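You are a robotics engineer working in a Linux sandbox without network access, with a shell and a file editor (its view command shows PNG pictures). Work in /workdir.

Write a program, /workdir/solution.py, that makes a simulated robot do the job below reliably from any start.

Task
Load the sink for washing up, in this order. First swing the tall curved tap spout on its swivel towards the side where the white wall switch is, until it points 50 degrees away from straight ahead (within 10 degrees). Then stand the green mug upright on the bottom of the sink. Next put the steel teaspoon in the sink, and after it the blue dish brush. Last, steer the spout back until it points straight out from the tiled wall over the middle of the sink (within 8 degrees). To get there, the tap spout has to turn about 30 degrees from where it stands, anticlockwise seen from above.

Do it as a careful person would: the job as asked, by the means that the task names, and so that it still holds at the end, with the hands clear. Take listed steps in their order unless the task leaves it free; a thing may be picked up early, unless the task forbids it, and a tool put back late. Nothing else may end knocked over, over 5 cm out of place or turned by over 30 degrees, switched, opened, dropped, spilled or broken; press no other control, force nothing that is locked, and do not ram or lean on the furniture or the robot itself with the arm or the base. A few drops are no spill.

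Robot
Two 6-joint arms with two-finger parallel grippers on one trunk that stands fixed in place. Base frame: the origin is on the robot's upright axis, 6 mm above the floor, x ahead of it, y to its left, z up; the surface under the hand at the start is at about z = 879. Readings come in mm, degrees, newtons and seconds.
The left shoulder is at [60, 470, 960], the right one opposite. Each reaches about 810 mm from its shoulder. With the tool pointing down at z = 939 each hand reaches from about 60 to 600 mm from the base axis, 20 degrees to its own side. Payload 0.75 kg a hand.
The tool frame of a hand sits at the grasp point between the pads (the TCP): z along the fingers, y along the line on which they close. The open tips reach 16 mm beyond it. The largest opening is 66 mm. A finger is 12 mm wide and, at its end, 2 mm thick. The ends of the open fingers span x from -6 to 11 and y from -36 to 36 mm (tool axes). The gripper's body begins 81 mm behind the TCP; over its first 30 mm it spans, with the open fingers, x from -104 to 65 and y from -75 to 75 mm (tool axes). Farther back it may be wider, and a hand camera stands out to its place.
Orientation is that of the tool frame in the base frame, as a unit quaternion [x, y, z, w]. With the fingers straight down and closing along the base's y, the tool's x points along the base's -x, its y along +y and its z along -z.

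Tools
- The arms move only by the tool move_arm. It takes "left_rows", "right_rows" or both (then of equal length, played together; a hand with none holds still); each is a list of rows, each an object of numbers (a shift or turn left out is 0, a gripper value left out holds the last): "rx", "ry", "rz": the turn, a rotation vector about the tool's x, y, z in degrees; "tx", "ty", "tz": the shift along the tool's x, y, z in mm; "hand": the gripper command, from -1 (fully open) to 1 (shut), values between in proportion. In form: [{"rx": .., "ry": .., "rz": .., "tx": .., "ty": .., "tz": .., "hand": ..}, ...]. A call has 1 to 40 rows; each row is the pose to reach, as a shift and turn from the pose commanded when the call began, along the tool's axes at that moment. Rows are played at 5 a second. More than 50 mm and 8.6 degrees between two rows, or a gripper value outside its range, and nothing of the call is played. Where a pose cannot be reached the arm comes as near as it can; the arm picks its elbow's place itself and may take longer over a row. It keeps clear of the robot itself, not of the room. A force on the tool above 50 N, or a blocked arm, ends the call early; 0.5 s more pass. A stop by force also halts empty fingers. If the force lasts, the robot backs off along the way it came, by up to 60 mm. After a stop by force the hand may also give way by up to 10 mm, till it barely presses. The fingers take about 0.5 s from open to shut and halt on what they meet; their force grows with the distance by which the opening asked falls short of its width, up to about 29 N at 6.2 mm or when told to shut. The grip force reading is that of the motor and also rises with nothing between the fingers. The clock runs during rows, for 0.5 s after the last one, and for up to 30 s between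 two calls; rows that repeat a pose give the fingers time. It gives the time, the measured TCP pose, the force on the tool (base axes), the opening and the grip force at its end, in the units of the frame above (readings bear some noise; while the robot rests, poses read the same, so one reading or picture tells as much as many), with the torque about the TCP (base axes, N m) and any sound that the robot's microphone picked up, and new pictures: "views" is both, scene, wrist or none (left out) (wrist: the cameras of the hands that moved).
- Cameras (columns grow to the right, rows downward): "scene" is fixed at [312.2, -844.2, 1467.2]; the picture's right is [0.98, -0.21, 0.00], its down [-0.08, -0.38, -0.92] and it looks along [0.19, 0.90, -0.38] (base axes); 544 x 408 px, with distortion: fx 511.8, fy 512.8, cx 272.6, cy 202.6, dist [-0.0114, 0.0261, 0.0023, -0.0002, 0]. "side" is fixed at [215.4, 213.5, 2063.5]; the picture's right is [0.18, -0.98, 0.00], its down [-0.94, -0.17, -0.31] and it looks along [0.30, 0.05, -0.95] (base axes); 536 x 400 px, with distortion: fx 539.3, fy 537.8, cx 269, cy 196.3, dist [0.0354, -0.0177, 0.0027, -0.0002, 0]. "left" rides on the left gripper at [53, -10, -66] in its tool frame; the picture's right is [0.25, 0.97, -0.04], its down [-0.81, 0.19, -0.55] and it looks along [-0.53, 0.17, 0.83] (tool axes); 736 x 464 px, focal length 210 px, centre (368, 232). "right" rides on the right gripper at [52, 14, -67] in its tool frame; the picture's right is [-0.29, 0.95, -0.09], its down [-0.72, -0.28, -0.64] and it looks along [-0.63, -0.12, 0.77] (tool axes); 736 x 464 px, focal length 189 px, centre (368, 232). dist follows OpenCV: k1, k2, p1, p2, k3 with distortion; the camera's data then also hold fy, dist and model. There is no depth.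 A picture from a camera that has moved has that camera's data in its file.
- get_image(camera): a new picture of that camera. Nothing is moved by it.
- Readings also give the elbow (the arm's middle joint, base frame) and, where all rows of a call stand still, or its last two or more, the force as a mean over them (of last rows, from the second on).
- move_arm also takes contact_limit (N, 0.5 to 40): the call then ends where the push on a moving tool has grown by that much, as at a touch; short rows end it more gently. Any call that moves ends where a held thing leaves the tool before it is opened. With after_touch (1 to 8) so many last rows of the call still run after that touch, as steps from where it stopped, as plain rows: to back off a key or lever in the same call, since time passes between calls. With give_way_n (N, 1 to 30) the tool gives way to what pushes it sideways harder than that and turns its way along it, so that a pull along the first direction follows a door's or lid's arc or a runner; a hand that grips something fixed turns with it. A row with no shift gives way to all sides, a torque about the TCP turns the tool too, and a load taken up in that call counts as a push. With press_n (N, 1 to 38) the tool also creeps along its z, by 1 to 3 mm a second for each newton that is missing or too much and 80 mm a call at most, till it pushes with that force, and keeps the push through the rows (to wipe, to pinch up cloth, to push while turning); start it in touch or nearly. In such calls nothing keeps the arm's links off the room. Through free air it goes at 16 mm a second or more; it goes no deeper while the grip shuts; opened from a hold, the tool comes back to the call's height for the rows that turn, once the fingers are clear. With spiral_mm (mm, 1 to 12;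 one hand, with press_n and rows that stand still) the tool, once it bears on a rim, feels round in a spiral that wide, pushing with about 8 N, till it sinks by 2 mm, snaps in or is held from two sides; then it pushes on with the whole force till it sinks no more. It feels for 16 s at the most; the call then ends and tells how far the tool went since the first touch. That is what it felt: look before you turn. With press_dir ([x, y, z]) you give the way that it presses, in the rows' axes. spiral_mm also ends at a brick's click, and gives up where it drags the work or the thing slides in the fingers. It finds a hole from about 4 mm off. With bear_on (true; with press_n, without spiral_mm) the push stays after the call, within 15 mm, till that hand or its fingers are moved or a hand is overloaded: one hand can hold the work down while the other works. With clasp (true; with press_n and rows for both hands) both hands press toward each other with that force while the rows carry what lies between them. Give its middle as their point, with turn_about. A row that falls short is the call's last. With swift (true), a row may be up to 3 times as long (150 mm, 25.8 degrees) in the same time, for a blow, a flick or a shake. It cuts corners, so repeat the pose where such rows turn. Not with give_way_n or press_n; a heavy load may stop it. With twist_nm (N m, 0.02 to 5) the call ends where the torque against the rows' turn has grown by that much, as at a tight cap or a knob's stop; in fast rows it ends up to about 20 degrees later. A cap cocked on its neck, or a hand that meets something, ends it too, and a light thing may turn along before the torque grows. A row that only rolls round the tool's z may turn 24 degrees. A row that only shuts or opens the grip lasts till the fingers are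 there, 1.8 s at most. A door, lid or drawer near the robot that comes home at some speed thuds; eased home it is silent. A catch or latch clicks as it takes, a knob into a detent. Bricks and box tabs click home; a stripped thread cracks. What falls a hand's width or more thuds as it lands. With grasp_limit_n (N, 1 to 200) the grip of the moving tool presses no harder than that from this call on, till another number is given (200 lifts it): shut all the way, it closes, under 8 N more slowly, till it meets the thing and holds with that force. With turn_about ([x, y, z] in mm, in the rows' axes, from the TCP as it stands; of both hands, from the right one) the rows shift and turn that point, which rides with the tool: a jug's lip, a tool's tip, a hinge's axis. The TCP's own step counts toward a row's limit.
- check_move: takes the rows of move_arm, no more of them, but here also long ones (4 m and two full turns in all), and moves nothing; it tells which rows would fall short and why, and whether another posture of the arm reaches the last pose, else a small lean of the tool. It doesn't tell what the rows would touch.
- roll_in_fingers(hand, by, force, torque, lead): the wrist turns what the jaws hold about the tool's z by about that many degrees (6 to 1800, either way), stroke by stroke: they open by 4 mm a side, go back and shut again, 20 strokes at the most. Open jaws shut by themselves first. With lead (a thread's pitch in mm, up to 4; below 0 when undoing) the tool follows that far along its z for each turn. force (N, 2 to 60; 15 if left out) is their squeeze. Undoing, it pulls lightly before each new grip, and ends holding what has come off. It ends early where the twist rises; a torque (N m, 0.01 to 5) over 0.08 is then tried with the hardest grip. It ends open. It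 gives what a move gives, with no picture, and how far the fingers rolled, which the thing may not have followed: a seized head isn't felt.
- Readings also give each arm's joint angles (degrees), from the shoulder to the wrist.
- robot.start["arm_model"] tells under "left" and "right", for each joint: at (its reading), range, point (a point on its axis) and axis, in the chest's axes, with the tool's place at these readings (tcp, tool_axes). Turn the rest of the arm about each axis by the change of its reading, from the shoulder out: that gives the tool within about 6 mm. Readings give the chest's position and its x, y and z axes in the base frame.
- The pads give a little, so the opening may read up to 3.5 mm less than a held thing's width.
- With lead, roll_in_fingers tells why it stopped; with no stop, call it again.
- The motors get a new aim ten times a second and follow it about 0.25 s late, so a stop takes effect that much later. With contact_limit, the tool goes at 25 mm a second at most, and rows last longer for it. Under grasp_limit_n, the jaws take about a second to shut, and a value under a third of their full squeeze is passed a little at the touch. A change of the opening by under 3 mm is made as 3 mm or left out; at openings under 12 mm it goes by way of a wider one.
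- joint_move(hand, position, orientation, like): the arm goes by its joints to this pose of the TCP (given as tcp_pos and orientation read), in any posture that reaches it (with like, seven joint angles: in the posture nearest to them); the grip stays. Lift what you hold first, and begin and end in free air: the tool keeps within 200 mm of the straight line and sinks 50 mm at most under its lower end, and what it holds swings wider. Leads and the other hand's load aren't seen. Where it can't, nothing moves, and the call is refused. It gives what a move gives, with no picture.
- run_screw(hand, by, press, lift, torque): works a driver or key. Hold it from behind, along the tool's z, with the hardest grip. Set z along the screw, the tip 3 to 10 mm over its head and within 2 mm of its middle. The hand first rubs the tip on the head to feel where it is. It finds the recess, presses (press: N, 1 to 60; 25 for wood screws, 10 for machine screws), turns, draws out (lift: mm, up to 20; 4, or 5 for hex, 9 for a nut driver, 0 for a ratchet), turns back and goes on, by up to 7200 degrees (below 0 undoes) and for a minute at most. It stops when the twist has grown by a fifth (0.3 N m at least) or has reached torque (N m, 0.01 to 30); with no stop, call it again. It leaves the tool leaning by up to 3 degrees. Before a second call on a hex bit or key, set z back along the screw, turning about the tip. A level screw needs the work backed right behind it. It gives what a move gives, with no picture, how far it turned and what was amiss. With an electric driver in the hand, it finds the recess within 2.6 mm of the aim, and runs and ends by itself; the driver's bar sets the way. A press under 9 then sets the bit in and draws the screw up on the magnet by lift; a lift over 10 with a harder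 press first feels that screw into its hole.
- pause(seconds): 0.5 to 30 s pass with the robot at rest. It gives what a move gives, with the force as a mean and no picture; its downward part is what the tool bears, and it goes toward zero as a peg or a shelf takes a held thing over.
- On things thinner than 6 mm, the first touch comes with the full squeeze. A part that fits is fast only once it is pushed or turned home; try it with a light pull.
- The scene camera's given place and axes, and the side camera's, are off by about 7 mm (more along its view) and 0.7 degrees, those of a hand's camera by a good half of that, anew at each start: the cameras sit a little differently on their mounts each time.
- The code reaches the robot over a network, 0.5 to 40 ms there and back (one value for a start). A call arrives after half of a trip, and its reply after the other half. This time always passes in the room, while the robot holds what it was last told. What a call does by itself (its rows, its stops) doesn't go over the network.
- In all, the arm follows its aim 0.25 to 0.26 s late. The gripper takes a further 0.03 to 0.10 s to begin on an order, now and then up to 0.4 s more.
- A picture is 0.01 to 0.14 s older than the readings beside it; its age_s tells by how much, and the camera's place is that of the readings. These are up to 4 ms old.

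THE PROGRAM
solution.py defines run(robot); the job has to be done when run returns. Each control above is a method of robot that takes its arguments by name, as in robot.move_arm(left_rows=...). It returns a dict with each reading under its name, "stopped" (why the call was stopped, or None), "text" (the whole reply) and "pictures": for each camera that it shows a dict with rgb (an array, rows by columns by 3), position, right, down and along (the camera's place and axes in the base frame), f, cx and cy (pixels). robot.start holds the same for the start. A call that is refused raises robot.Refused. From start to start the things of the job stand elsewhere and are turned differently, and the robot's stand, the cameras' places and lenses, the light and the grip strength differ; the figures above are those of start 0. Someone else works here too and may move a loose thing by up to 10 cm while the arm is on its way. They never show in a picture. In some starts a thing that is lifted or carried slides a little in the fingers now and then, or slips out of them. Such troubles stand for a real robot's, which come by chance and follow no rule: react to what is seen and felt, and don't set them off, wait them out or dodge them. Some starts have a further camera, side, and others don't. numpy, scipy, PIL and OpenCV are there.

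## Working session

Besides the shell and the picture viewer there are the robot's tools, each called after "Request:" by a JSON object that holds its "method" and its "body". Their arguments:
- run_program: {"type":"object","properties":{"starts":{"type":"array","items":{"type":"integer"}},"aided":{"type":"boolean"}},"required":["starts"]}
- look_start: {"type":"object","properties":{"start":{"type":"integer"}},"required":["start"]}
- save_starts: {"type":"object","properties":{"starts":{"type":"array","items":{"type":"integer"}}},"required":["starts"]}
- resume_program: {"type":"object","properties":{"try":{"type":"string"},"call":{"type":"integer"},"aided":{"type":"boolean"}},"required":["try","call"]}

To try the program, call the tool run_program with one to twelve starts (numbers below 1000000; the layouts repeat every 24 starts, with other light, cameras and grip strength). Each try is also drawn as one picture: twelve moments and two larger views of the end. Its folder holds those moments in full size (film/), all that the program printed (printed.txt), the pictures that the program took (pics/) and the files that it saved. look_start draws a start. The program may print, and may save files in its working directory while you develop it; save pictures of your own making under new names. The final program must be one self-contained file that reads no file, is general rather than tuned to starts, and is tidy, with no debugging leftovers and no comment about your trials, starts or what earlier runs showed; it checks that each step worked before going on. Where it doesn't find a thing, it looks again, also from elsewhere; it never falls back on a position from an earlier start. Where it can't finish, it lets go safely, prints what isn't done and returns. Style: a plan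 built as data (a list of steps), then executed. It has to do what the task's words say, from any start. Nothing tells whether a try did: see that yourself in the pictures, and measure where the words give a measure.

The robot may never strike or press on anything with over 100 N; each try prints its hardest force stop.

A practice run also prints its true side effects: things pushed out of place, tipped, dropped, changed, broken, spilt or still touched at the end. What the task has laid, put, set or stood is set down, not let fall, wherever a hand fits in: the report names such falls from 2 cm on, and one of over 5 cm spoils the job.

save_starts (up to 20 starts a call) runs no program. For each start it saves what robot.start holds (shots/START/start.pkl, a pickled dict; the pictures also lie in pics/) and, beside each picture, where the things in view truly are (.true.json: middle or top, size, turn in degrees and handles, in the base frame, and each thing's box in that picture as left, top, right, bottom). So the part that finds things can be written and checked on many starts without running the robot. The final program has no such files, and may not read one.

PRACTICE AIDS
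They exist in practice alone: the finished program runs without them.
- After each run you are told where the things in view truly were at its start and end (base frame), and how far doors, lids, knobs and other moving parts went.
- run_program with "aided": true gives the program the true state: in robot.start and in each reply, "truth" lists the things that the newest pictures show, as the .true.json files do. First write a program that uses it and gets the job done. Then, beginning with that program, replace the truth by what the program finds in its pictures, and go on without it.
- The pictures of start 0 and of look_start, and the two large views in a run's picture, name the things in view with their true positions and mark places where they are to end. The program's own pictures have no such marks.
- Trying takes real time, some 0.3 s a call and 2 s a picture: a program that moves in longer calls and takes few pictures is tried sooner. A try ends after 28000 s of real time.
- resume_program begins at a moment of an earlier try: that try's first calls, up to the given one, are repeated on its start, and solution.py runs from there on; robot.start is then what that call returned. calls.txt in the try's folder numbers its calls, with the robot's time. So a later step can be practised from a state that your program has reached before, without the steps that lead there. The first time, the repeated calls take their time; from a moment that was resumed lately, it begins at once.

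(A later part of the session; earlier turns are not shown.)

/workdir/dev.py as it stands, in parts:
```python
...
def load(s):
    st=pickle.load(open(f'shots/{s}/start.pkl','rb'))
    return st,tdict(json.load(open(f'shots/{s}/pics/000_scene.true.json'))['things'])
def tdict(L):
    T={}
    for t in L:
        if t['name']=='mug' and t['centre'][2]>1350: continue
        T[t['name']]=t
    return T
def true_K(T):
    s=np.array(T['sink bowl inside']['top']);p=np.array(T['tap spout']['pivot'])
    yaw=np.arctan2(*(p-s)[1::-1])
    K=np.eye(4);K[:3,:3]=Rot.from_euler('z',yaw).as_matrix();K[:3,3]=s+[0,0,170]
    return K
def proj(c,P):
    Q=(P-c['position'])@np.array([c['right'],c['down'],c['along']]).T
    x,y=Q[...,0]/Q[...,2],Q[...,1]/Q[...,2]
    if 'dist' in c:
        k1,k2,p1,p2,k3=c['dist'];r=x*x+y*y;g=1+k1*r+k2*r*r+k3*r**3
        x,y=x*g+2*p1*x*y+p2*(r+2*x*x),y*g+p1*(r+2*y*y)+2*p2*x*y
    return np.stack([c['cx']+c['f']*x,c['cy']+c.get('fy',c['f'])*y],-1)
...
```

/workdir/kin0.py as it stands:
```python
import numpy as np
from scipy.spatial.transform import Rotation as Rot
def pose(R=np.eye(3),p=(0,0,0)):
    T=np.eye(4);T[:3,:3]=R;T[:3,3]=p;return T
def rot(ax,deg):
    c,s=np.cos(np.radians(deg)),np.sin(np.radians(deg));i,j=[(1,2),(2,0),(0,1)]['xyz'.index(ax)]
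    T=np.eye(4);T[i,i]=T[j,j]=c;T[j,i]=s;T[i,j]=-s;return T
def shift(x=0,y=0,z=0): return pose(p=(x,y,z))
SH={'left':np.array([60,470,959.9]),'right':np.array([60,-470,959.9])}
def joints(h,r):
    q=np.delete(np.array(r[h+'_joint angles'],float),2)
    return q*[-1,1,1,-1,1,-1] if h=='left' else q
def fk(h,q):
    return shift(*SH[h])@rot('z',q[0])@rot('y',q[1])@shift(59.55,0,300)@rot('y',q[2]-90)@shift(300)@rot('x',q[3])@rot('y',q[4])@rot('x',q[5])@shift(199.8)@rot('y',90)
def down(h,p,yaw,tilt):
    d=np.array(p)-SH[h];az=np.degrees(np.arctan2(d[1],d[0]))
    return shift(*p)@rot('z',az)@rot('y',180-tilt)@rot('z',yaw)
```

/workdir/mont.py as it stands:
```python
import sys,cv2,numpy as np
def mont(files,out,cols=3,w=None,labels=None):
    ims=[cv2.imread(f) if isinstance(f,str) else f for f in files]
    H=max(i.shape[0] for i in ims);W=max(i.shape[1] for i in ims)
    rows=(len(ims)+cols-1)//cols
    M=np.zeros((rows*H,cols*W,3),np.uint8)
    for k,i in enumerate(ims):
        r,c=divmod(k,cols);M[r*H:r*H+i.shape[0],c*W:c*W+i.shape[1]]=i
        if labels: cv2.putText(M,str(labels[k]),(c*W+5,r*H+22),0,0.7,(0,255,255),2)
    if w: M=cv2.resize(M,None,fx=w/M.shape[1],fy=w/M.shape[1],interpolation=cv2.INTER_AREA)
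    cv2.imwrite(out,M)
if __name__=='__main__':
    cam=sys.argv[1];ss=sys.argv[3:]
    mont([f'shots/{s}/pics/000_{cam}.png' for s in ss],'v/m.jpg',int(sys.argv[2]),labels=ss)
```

View /workdir/v/m.jpg

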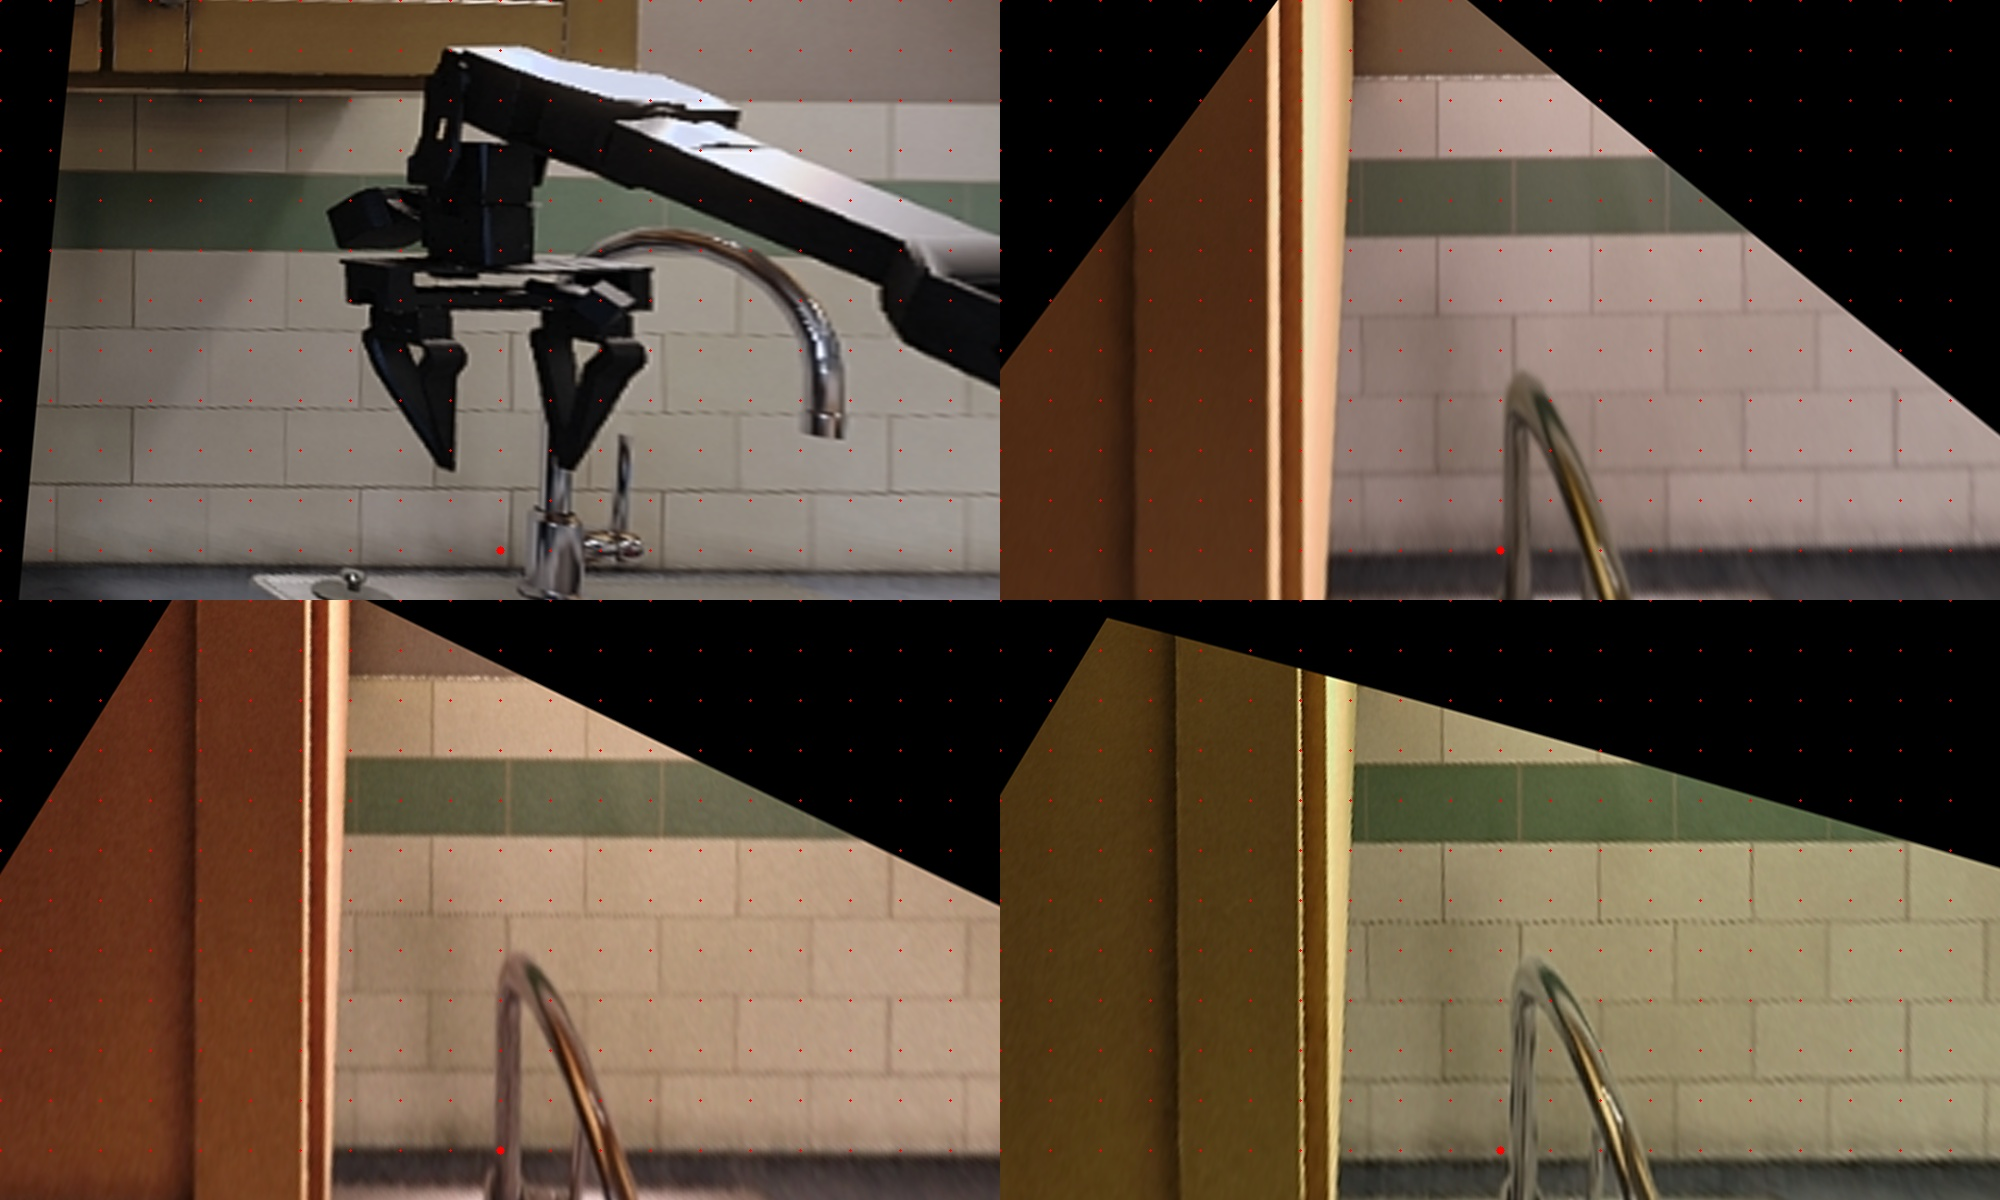

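```bash
cd /workdir; mkdir -p src; cat > src/10_geometry.py <<'E'
# ---------------------------------------------------------------- geometry

def pose(rotation=np.eye(3), position=(0, 0, 0)):
    frame = np.eye(4)
    frame[:3, :3] = rotation
    frame[:3, 3] = position
    return frame


def shift(x=0.0, y=0.0, z=0.0):
    return pose(position=(x, y, z))


def turn(axis, degrees):
    c, s = math.cos(math.radians(degrees)), math.sin(math.radians(degrees))
    i, j = {"x": (1, 2), "y": (2, 0), "z": (0, 1)}[axis]
    frame = np.eye(4)
    frame[i, i] = frame[j, j] = c
    frame[j, i], frame[i, j] = s, -s
    return frame


def inverse(frame):
    return pose(frame[:3, :3].T, -frame[:3, :3].T @ frame[:3, 3])


def apply(frame, points):
    return np.asarray(points, float) @ frame[:3, :3].T + frame[:3, 3]


def nudged(frame, step):
    """The frame shifted by step[:3] and turned about its own origin by step[3:]."""
    rotation = cv2.Rodrigues(np.radians(np.asarray(step[3:6], float)))[0]
    return pose(rotation @ frame[:3, :3], frame[:3, 3] + step[:3])


def step_between(first, second):
    """The step for which nudged(first, step) is second."""
    spin = Rotation.from_matrix(second[:3, :3] @ first[:3, :3].T).as_rotvec(degrees=True)
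    return np.concatenate([second[:3, 3] - first[:3, 3], spin])


def unit(vectors):
    return vectors / np.maximum(norm(vectors, axis=-1, keepdims=True), 1e-9)


def heading(vector):
    return math.degrees(math.atan2(vector[1], vector[0]))


def wrapped(degrees):
    return (degrees + 180) % 360 - 180


def ring(radius, height, count):
    angles = np.arange(count) * 2 * np.pi / count
    return np.stack([radius * np.cos(angles), radius * np.sin(angles), np.full(count, float(height))], 1)


E
cat > loc0.py <<'E'
import math,numpy as np,cv2
from numpy.linalg import norm
from scipy import ndimage
from scipy.spatial.transform import Rotation
exec(open('src/10_geometry.py').read())
M=dict(front=-305.,wall=310.,rf=-215.,rb=290.,rs=265.,bf=-185.,bb=185.,bs=230.,tz=0.,th=76.2,ty=-15.,tw=152.4,dx=30.,dr=45.,dz=-170.,rz=1.,bz=1.,end=930.)
def landmarks(M):
    rows=[]
    def line(a,b,kind,g,side=(0,0,0)):
        a,b=np.array(a,float),np.array(b,float);n=g[1]
        for p in np.linspace(a,b,n): rows.append([*p,*unit(b-a),*side,kind,g[0]])
    line((M['front'],-1100,0),(M['front'],900,0),1,(0,200),(1,0,0))
    line((M['wall'],-500,0),(M['wall'],900,0),1,(1,140),(0,0,1))
    line((M['rf'],-245,M['rz']),(M['rf'],245,M['rz']),0,(2,50));line((M['rb'],-245,M['rz']),(M['rb'],245,M['rz']),0,(3,50))
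    line((M['bf'],-180,M['bz']),(M['bf'],180,M['bz']),0,(4,36));line((M['bb'],-180,M['bz']),(M['bb'],180,M['bz']),0,(5,36))
    for s in(1,-1):
        line((-195,s*M['rs'],M['rz']),(270,s*M['rs'],M['rz']),0,(6,46));line((-135,s*M['bs'],M['bz']),(135,s*M['bs'],M['bz']),0,(7,27))
    for k in range(1,6):
        z=M['tz']+k*M['th'];line((M['wall'],-1100,z),(M['wall'],900,z),2 if k<4 else 1,(8 if k<4 else 9,100),(0,0,-1 if k==4 else 1))
    for k in range(4):
        for j in range(-6,6):
            y=M['ty']+M['tw']*(j+k%2/2);z=M['tz']+k*M['th'];line((M['wall'],y,z+18),(M['wall'],y,z+58),2,(10,3))
    for p in ring(1,0,24): rows.append([*(p*M['dr']+[M['dx'],0,M['dz']]),-p[1],p[0],0,0,0,0,0,11])
    return np.array(rows)
FING=[np.array([(x,y,z) for x in xs for y,z in yz]) for xs,yz in[]]
FTIP=np.array([(-7,-2,18),(12,-2,18),(-7,4,18),(12,4,18),(-16,-2,-40),(22,-2,-40),(-16,24,-33),(22,24,-33)],float)
FBASE=np.array([(x,y,z) for x in(-18,22) for y,z in((-2,-33),(27,-34),(31,-45),(31,-56),(-2,-56))]+[(x,y,-76) for x in(-18,20) for y in(-2,30)],float)
class View:
    def __init__(s,pic,frame,mount=None,opening=0):
        s.pic=pic;s.frame=frame;s.rgb=np.ascontiguousarray(pic['rgb']);s.log=np.log(s.rgb.astype(np.float32)+12)
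        s.f=np.array([pic['f'],pic.get('fy',pic['f'])]);s.c=np.array([pic['cx'],pic['cy']])-.5;s.dist=np.array(pic.get('dist',np.zeros(5)),float)
        s.free=np.ones(s.rgb.shape[:2],np.uint8)
        if mount is not None:
            for sg in(1,-1):
                for part in(FTIP,FBASE):
                    uv,d=s.project((part+[0,opening/2,0])*[1,sg,1],mount)
                    cv2.fillConvexPoly(s.free,cv2.convexHull(np.clip(uv,-3000,3000).astype(np.int32)),0)
    def project(s,P,frame=None):
        Q=apply(inverse(s.frame if frame is None else frame),P);z=np.maximum(Q[...,2],1);x,y=Q[...,0]/z,Q[...,1]/z
        k1,k2,p1,p2,k3=s.dist;r=np.minimum(x*x+y*y,1);g=1+k1*r+k2*r*r+k3*r**3
        return np.stack([x*g+2*p1*x*y+p2*(r+2*x*x),y*g+p1*(r+2*y*y)+2*p2*x*y],-1)*s.f+s.c,Q[...,2]
    def at(s,img,uv,mode=cv2.INTER_LINEAR):
        m=uv.astype(np.float32).reshape(len(uv),-1,2)
        return cv2.remap(img,m,None,mode).reshape(uv.shape[:-1]+img.shape[2:])
def camframe(p): return pose(Rotation.from_matrix(np.array([p['right'],p['down'],p['along']]).T).as_matrix(),p['position'])
def edges(v,L,W):
    P=L[:,:3];uv,d=v.project(P);ok=(d>40)&(v.at(v.free,uv,0)>0)
    eye=v.frame[:3,3];thr=P+(eye-P)*(-P[:,2]/(eye[2]-P[:,2]))[:,None]
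    ok&=(P[:,2]>-5)|((abs(thr[:,0])<180)&(abs(thr[:,1])<225))
    idx=np.flatnonzero(ok)
    _,f=np.unique(np.c_[uv[idx]//9,L[idx,10]],axis=0,return_index=True);idx=idx[f]
    L=L[idx];P=L[:,:3];uv=uv[idx]
    t=unit(v.project(P+L[:,3:6])[0]-uv);n=t[:,::-1]*[1,-1]
    n*=np.where(((v.project(P+L[:,6:9])[0]-uv)*n).sum(1)<0,-1,1)[:,None]
    o=np.arange(-W-3,W+4)
    g=uv[:,None,None]+n[:,None,None]*o[:,None,None]+t[:,None,None]*np.arange(-3,4,1.5)[:,None]
    prof=v.at(v.log,g).mean(2);fr=ndimage.minimum_filter1d(v.at(v.free,g,0).min(2),7,axis=1)
    dd=ndimage.correlate1d(prof,[-.5,-.7,0,.7,.5],axis=1);gray=prof.mean(2)
    ridge=np.minimum(np.roll(gray,2,1),np.roll(gray,-2,1))-gray
    kind=L[:,9][:,None]
    resp=np.where(kind==0,norm(dd,axis=2)/1.7/.12,np.where(kind==1,dd[...,0]/.15,ridge/.03))*fr
    l,r=np.roll(resp,1,1),np.roll(resp,-1,1)
    peak=(resp>l)&(resp>=r)&(resp>.5)&(resp>.6*ndimage.maximum_filter1d(resp,7,axis=1));peak[:,:3]=peak[:,-3:]=False
    sub=o+np.where(peak,.5*(l-r)/np.minimum(l+r-2*resp,-1e-6),0)
    near=ndimage.distance_transform_edt(~peak,sampling=(1e4,1),return_distances=False,return_indices=True)[1]
    pos=np.take_along_axis(sub,near,1);st=np.take_along_axis(np.where(peak,resp**2/(1+resp**2),0),near,1)
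    st*=np.where(kind==2,.5,1)
    J=np.stack([((v.project(P,nudged(v.frame,e*.1))[0]-uv)*n).sum(1)*10 for e in np.eye(6)],1)
    return idx,uv,n,J,pos,st
def localise(v,L,cov,tries=200):
    rng=np.random.default_rng(0);prior=v.frame.copy();info=np.linalg.inv(cov)
    for W,sig,N,sp in((70,(14,10,7,5,4,3,3),tries,1.2),(20,(4,3,2,2,1.5),40,.2),(6,(1.5,1.2,1.2),1,0)):
        idx,uv,n,J,pos,st=edges(v,L,W);d0=step_between(prior,v.frame)
        D=rng.multivariate_normal(np.zeros(6),cov,N)*sp;D[0]=0;JJ=(J[:,:,None]*J[:,None]).reshape(-1,36);ar=np.arange(len(J))
        for s in sig:
            off=D@J.T;k=np.clip(np.rint(off).astype(int)+W+3,0,2*W+6);tg=pos[ar,k];w=st[ar,k]*np.exp(-.5*((tg-off)/s)**2)
            H=(w@JJ).reshape(-1,6,6)/(2.5*s)**2
            D=np.linalg.solve(H+info,((w*tg)@J/(2.5*s)**2-info@d0)[...,None])[...,0]
        sc=w.sum(1)-np.einsum('pi,ij,pj->p',D+d0,info,D+d0);b=sc.argmax();v.frame=nudged(v.frame,D[b])
    return dict(idx=idx,uv=uv+n*tg[b][:,None],n=n,w=w[b],H=H[b],q=w[b].mean())
def draw(v,L,res):
    im=v.rgb[...,::-1].copy();im[v.free==0]=im[v.free==0]//2+np.array([60,0,0],np.uint8)
    for u,w in zip(v.project(L[res['idx'],:3])[0],res['w']): cv2.circle(im,tuple(np.rint(u).astype(int)),1,(0,255,0) if w>.15 else (0,0,255),-1)
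    return im
E
cat > a.py <<'E'
from dev import *
from loc0 import *
import kin0,time
L=landmarks(M);out=[];ims=[]
t=time.time()
for s in (2,19,0,7):
  log=pickle.load(open(f'runs/004_start{s}/log.pkl','rb'));K=true_K(tdict(log[0][2]['truth']))
  for h,C,r in log[1:]:
    p=r['pictures'][h];tool=pose(Rot.from_quat(r[h+'_orientation']).as_matrix(),r[h+'_tcp_pos'])
    v=View(p,inverse(K)@camframe(p),inverse(tool)@camframe(p),0);f0=v.frame.copy()
    res=localise(v,L,np.diag([10,10,10,3,3,3.])**2)
    out.append((s,h,r,K,f0,v,res));ims.append(draw(v,L,res))
    if s==2: print(h,step_between(f0,v.frame),len(res['w']),round(res['q'],2))
print(time.time()-t)
for s in range(40):
    st,T=load(s);K=true_K(T)
    for c in('scene','side'):
        p=st['pictures'][c];v=View(p,inverse(K)@camframe(p));f0=v.frame.copy();res=localise(v,L,np.diag([7,7,7,.6,.6,.6])**2,50);out.append((s,c,None,K,f0,v,res))
        if s<2: ims.append(draw(v,L,res))
for o in out: o[5].log=None
pickle.dump(out,open('fit.pkl','wb'))
mont(ims[1:5]+ims[12:15]+ims[-2:],'v/m.jpg',3)
E
python3 a.py
```

```text
left [ 3.5 -2.  -9.   1.1 -0.4  0.8] 79 0.56
left [ 14.   -0.2 -11.5  -0.1   1.3   2. ] 220 0.53
left [ 7.8  0.7 -9.6  0.6  0.8  1.9] 98 0.65
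left [  8.9 -12.1 -12.2   0.6   0.1   1.9] 191 0.54
left [15.   6.4 -0.5 -2.   1.9  1.7] 156 0.48
left [ 11.7   0.5 -15.6  -0.1   0.7   2.1] 137 0.64
left [ 2.7  4.  -7.6  0.2  0.8  1.9] 80 0.64
left [  8.5 -10.2 -13.4   0.    1.3   2.2] 217 0.53
left [ 5.8 -7.9  2.5 -0.9  2.2  2.1] 259 0.46
left [ 7.  -1.5 -8.8  0.2  1.4  2. ] 172 0.45
left [ 4.5  4.4 -6.3 -1.1  0.8  1.7] 152 0.57
left [  0.6  -7.6 -10.1   0.6   1.3   2.3] 116 0.61
right [12.7  5.6  3.7 -0.7  1.9  0. ] 321 0.51
right [ 5.6  7.2 -7.7  1.3  0.6  0.6] 171 0.66
right [ 5.6  1.9 -7.   0.5  1.1  0.7] 147 0.72
right [ 1.8  3.  -2.5 -0.1  0.1  1.5] 132 0.65
right [ 7.4 -1.7 -0.8  0.3  1.1  1.3] 196 0.62
right [ 6.7  1.3 -7.4  0.1  0.2  0.7] 149 0.72
right [10.5  1.6  1.7  0.9  1.3  0.8] 216 0.65
right [ 5.9  0.5 -2.2 -0.1  1.   1.1] 143 0.73
right [10.5  2.  -0.9  0.8  1.   0.9] 221 0.61
right [ 10.1   4.2 -11.6   0.1   0.2   0.6] 176 0.68
right [ 7.1  3.6 -6.3  0.8  0.7  1.4] 269 0.58
right [ 0.8  0.3 -3.6  0.9  0.8  0.6] 196 0.55
3.686662435531616
```

View /workdir/v/m.jpg

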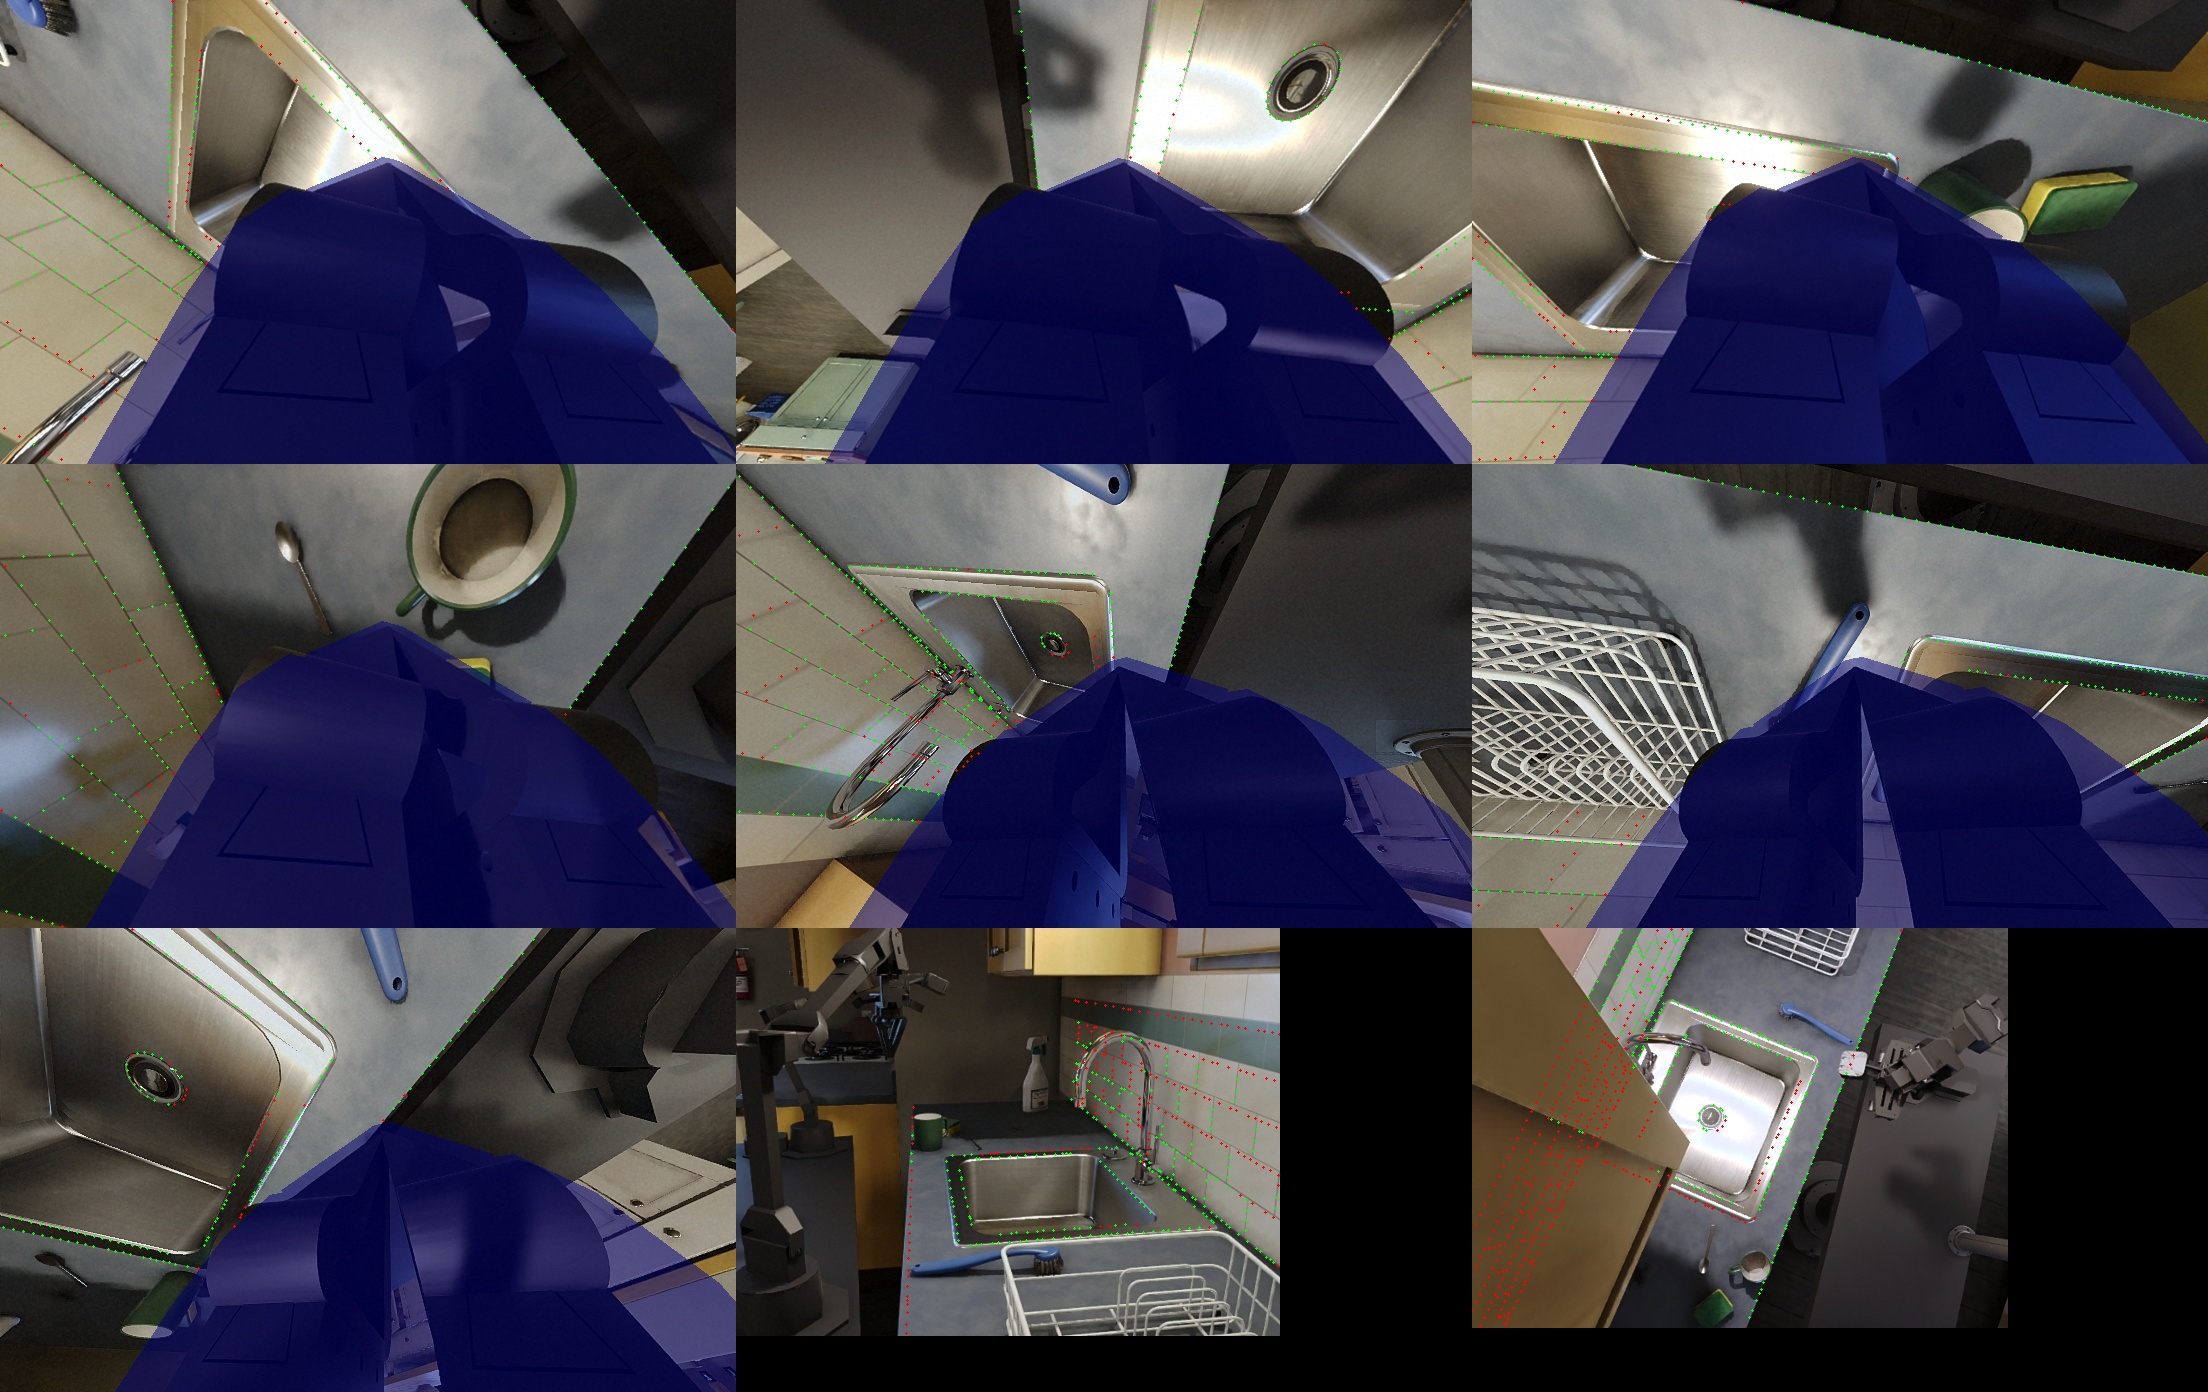

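```bash
cd /workdir; sed -i 's/^FBASE=.*/FBASE=np.array([(x,y,z) for x in(-18,22) for y,z in((-2,-33),(24,-29),(31,-35),(34,-45),(30,-58),(-2,-56))]+[(x,y,-76) for x in(-18,20) for y in(-2,24)],float)/' loc0.py; cat > ba.py <<'E'
from dev import *
from loc0 import *
out=pickle.load(open('fit.pkl','rb'))
for o in out:o[5].log=np.log(o[5].rgb.astype(np.float32)+12)
keys=[k for k in M if k!='end']
for it in range(14):
    L=landmarks(M);dL=[landmarks({**M,k:M[k]+.1})[:,:3]-L[:,:3] for k in keys]
    A=np.eye(len(keys))*.02;b=np.zeros(len(keys));Q=[]
    sg=max(1.2,4-it*.4)
    for s,h,r,K,f0,v,res in out:
        cov=np.diag([10,10,10,3,3,3.] if r else [7,7,7,.6,.6,.6])**2;info=np.linalg.inv(cov*(9 if r else 1))
        if it in(5,9): v.frame=f0.copy();localise(v,L,cov)
        idx,uv,n,J,pos,st=edges(v,L,8);tg=pos[:,11];w=st[:,11]*np.exp(-.5*(tg/sg)**2);Q.append(w.mean());w=w/4
        G=np.stack([((v.project(L[idx,:3]+d[idx])[0]-uv)*n).sum(1)*10 for d in dL],1)
        H=J.T@(J*w[:,None])+info;g=J.T@(w*tg)-info@step_between(f0,v.frame);C=G.T@(J*w[:,None])
        A+=G.T@(G*w[:,None])-C@np.linalg.solve(H,C.T);b+=G.T@(w*tg)-C@np.linalg.solve(H,g);res['x']=(H,g,C)
    d=np.linalg.solve(A,b)
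    for k,x in zip(keys,d):M[k]+=x
    for o in out:H,g,C=o[6]['x'];o[5].frame=nudged(o[5].frame,np.linalg.solve(H,g-C.T@d))
    if it%4==1:print(round(np.mean(Q),3),{k:round(float(x),1) for k,x in M.items()})
for c in('scene','side'):
    e=np.array([step_between(o[4],o[5].frame) for o in out if o[1]==c]);print(c,e.mean(0),e.std(0))
for o in out: o[5].log=None
pickle.dump((M,out),open('fit2.pkl','wb'))
E
python3 ba.py
```

```text
0.664 {'front': -316.2, 'wall': 303.4, 'rf': -221.8, 'rb': 282.7, 'rs': 265.9, 'bf': -188.6, 'bb': 182.2, 'bs': 231.3, 'tz': -0.5, 'th': 78.5, 'ty': -13.7, 'tw': 152.2, 'dx': 27.7, 'dr': 43.6, 'dz': -173.6, 'rz': 0.7, 'bz': -1.0, 'end': 930.0}
0.636 {'front': -316.4, 'wall': 303.6, 'rf': -221.1, 'rb': 282.3, 'rs': 265.6, 'bf': -187.4, 'bb': 183.1, 'bs': 231.9, 'tz': -0.5, 'th': 78.5, 'ty': -13.9, 'tw': 152.1, 'dx': 28.9, 'dr': 43.9, 'dz': -175.1, 'rz': -0.3, 'bz': -2.5, 'end': 930.0}
0.593 {'front': -316.4, 'wall': 303.7, 'rf': -220.9, 'rb': 282.2, 'rs': 265.9, 'bf': -187.1, 'bb': 183.0, 'bs': 232.7, 'tz': -0.6, 'th': 78.5, 'ty': -14.4, 'tw': 152.2, 'dx': 29.3, 'dr': 44.5, 'dz': -175.3, 'rz': -0.7, 'bz': -2.9, 'end': 930.0}
0.597 {'front': -316.5, 'wall': 303.6, 'rf': -220.9, 'rb': 282.1, 'rs': 266.0, 'bf': -187.0, 'bb': 182.8, 'bs': 232.8, 'tz': -0.6, 'th': 78.5, 'ty': -14.5, 'tw': 152.2, 'dx': 29.3, 'dr': 44.6, 'dz': -175.1, 'rz': -0.8, 'bz': -3.0, 'end': 930.0}
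scene [ 0.7 -0.4 -1.9 -0.1  0.3 -0.1] [5.  6.5 4.7 0.4 0.3 0.4]
side [-0.7  0.1 -0.5 -0.1  0.1  0.1] [2.2 2.2 5.1 0.2 0.2 0.2]
```

```bash
cd /workdir; cat > reg.py <<'E'
from dev import *
from loc0 import *
import kin0
M,out=pickle.load(open('fit2.pkl','rb'));L=landmarks(M)
np.set_printoptions(precision=2)
def chain(h,q):
    F=[shift(*kin0.SH[h])@turn('z',q[0])];F.append(F[-1]@turn('y',q[1]));F.append(F[-1]@shift(59.55,0,300)@turn('y',q[2]-90));F.append(F[-1]@shift(300)@turn('x',q[3]));F.append(F[-1]@turn('y',q[4]));F.append(F[-1]@turn('x',q[5]));return F
for s in(2,19,0,7):
  for hand in('left','right'):
    rows=[]
    for s_,h,r,K,f0,v,res in out:
        if(s_,h)!=(s,hand):continue
        v.log=np.log(v.rgb.astype(np.float32)+12);v.frame=f0.copy();res=localise(v,L,np.diag([15,15,15,3,3,3.])**2)
        q=kin0.joints(h,r);F=[inverse(K)@f for f in chain(h,q)];ax=[f[:3,a] for f,a in zip(F,(2,1,1,0,1,0))]
        Jq=np.array([np.r_[np.cross(a,f0[:3,3]-f[:3,3])*np.pi/180,a] for f,a in zip(F,ax)]).T
        coms=[(1,apply(F[1],[20,0,206]),.8),(2,apply(F[2],[150,0,0]),.73),(4,apply(F[4],[110,0,0]),.7),(5,apply(F[5],[95,0,60]),.1)]
        tau=np.array([sum(m*np.cross(c-f[:3,3],[0,0,-9.81e-3])@a for k,c,m in coms if k>=i) for i,(f,a) in enumerate(zip(F,ax))])
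        R=F[5][:3,:3];Jm=np.block([[R,0*R],[0*R,R]])
        Jk=np.c_[np.eye(6)[:,:3],np.r_[np.cross([0,0,1],f0[:3,3])*np.pi/180,0,0,1]]
        rows.append((np.c_[Jq,(Jq*tau)[:,1:5],Jm,Jk],step_between(f0,v.frame),res['H'],q,r,tau,Jq))
    sd=np.r_[[2]*6,.5,.5,2,2,[3]*3,[.4]*3,1,1,1,.2];A=np.diag(sd**-2.);b=0
    for J,e,H,*_ in rows:
        W=np.linalg.inv(np.linalg.inv(H+1e-4*np.eye(6))+np.diag([1,1,1,.15,.15,.15])**2);A=A+J.T@W@J;b=b+J.T@W@e
    x=np.linalg.solve(A,b);E=np.array([e-J@x for J,e,*_ in rows])
    print(s,hand,'off',x[:6],'comp',x[6:10],'mount',x[10:16],'\n    raw rms',np.sqrt(np.mean([r[1]**2 for r in rows],0)),'res',E.std(0),np.median(abs(E),0))
    if s==19 and hand=='left':
        for (J,e,H,q,r,tau,Jq),ee in zip(rows,E):print(q.round(),e,ee,np.sqrt(np.diag(np.linalg.inv(H)))[:3])
E
python3 reg.py
```

```text
2 left off [ 0.79  0.96 -0.9  -0.89  1.53 -1.22] comp [-0.07  0.13  1.56 -0.42] mount [-2.64  1.84  1.54 -0.07 -0.1  -0.36] 
    raw rms [4.24 3.66 3.25 1.02 1.9  1.83] res [1.63 2.68 3.27 0.2  0.36 0.15] [1.27 2.9  1.57 0.18 0.27 0.12]
2 right off [-0.49  0.32 -0.78  1.26  1.01 -1.06] comp [-0.    0.09  0.01  0.26] mount [-1.13  0.07 -0.27 -0.04  0.09  0.3 ] 
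    raw rms [1.92 2.34 3.08 0.5  1.4  0.8 ] res [1.84 1.38 2.48 0.22 0.38 0.14] [1.87 1.02 0.83 0.16 0.22 0.08]
19 left off [ 0.29 -0.24 -0.28 -0.68  0.16  0.18] comp [ 0.04  0.24  0.17 -0.23] mount [-0.11  2.11 -3.52 -0.04  0.31  0.13] 
    raw rms [3.44 4.64 3.62 0.39 1.1  0.25] res [2.61 2.48 2.76 0.15 0.35 0.16] [1.73 1.81 1.46 0.08 0.24 0.06]
[-56.  22.  58.  -0.  78. -14.] [ 0.55  0.84 -3.52  0.9   1.28 -0.01] [ 0.71 -4.62  0.72  0.36  0.22  0.05] [1.22 2.34 2.2 ]
[-24.   2.  93.   0.  74.  40.] [-2.    4.84 -3.84 -0.08  0.68  0.2 ] [-1.89 -0.55 -1.26 -0.07 -0.18  0.06] [2.37 1.69 1.97]
[-64.  10.  82.  -0.  70.  54.] [ 5.25  5.57 -1.94  0.48  0.78  0.1 ] [ 1.2   0.9   1.14 -0.06  0.16 -0.07] [0.98 2.71 2.13]
[-44. -11. 111.  -0.  60. -69.] [-3.93  5.81 -1.   -0.04  1.41 -0.17] [ 0.26  3.31  2.04  0.01  0.23 -0.24] [0.49 1.69 2.01]
[-30.  11.  82.   0.  76.  69.] [-2.    3.76 -4.1   0.14  0.33  0.45] [-4.48 -0.98 -1.44  0.08 -0.4   0.32] [4.31 2.24 2.18]
[-45.  14.  73.   0.  88.  22.] [5.05 7.43 2.47 0.19 1.52 0.04] [ 4.14  1.55  4.64 -0.15  0.57  0.02] [2.21 2.1  2.83]
[-31.  -4. 100.  -0.  71. -90.] [ 0.87  0.89  3.89 -0.44  1.87 -0.12] [ 4.77  1.15  6.37 -0.01  0.73 -0.16] [2.59 1.27 2.81]
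[-46. -24. 121.   0.  54.  36.] [ 0.8   3.83 -7.15  0.29  0.57  0.54] [-0.25 -2.07 -3.71  0.02 -0.19  0.27] [1.9  4.6  6.78]
[-47.  29.  45.   0. 116.  22.] [ 5.23  8.03  1.94  0.25  1.29 -0.34] [ 3.01  2.51  2.9  -0.13  0.34 -0.15] [4.04 3.22 4.6 ]
[-19.  18.  71.   0.  98.  30.] [-2.31  0.55 -2.54 -0.12  0.75 -0.02] [-1.88 -4.72 -1.15 -0.01 -0.23  0.  ] [2.7  2.06 1.49]
[-54.  15.  74.  -0.  82. -61.] [-4.55  1.22 -2.96  0.56  0.96  0.  ] [-1.34 -2.51 -0.3   0.29 -0.3   0.02] [0.69 2.59 1.61]
[-16.  -6.  96.   0.  78.  26.] [-3.15  4.24 -4.11 -0.28  0.65  0.14] [-1.58 -0.55 -1.48 -0.13 -0.26  0.05] [2.13 1.79 2.03]
19 right off [ 0.87  0.26  0.08 -2.13 -0.3  -0.64] comp [ 0.02 -0.18  0.89  0.7 ] mount [ 0.19 -4.3  -0.83  0.04  0.08 -0.04] 
    raw rms [4.08 2.39 4.57 1.61 1.69 1.18] res [1.27 1.74 3.14 0.18 0.32 0.11] [0.76 1.25 2.89 0.07 0.28 0.08]
0 left off [-0.15  0.77 -1.7   0.36  0.88  2.39] comp [-0.05  0.22  1.37 -0.43] mount [-3.22  2.98 -3.88  0.03  0.04  0.1 ] 
    raw rms [4.29 5.11 6.25 0.63 0.95 2.34] res [2.9  3.43 3.22 0.36 0.4  0.18] [1.21 1.97 2.35 0.19 0.2  0.13]
0 right off [-1.52 -0.66  0.81  4.55 -0.39 -1.5 ] comp [0.02 0.03 0.   0.23] mount [-3.49 -0.78 -6.17 -0.02 -0.17  0.56] 
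    raw rms [5.58 7.88 4.35 2.5  3.51 0.49] res [1.35 2.77 4.51 0.23 0.34 0.12] [1.28 1.6  1.91 0.09 0.29 0.07]
7 left off [-0.05  0.01 -0.45  0.45  0.49  0.48] comp [-0.01  0.19 -0.5  -0.01] mount [-5.76 -0.13 -5.08  0.01  0.22  0.08] 
    raw rms [4.54 7.12 6.85 1.02 0.55 0.73] res [1.89 2.06 2.99 0.22 0.39 0.2 ] [1.64 1.49 2.99 0.14 0.41 0.2 ]
7 right off [ 0.52 -0.35 -1.11 -0.58 -1.89  1.6 ] comp [ 0.02  0.49  0.45 -0.88] mount [-4.13  0.56 -1.02  0.06 -0.04  0.36] 
    raw rms [4.12 3.36 4.28 1.06 1.22 1.29] res [1.67 2.16 2.23 0.3  0.24 0.13] [1.49 1.19 2.56 0.2  0.25 0.08]
```

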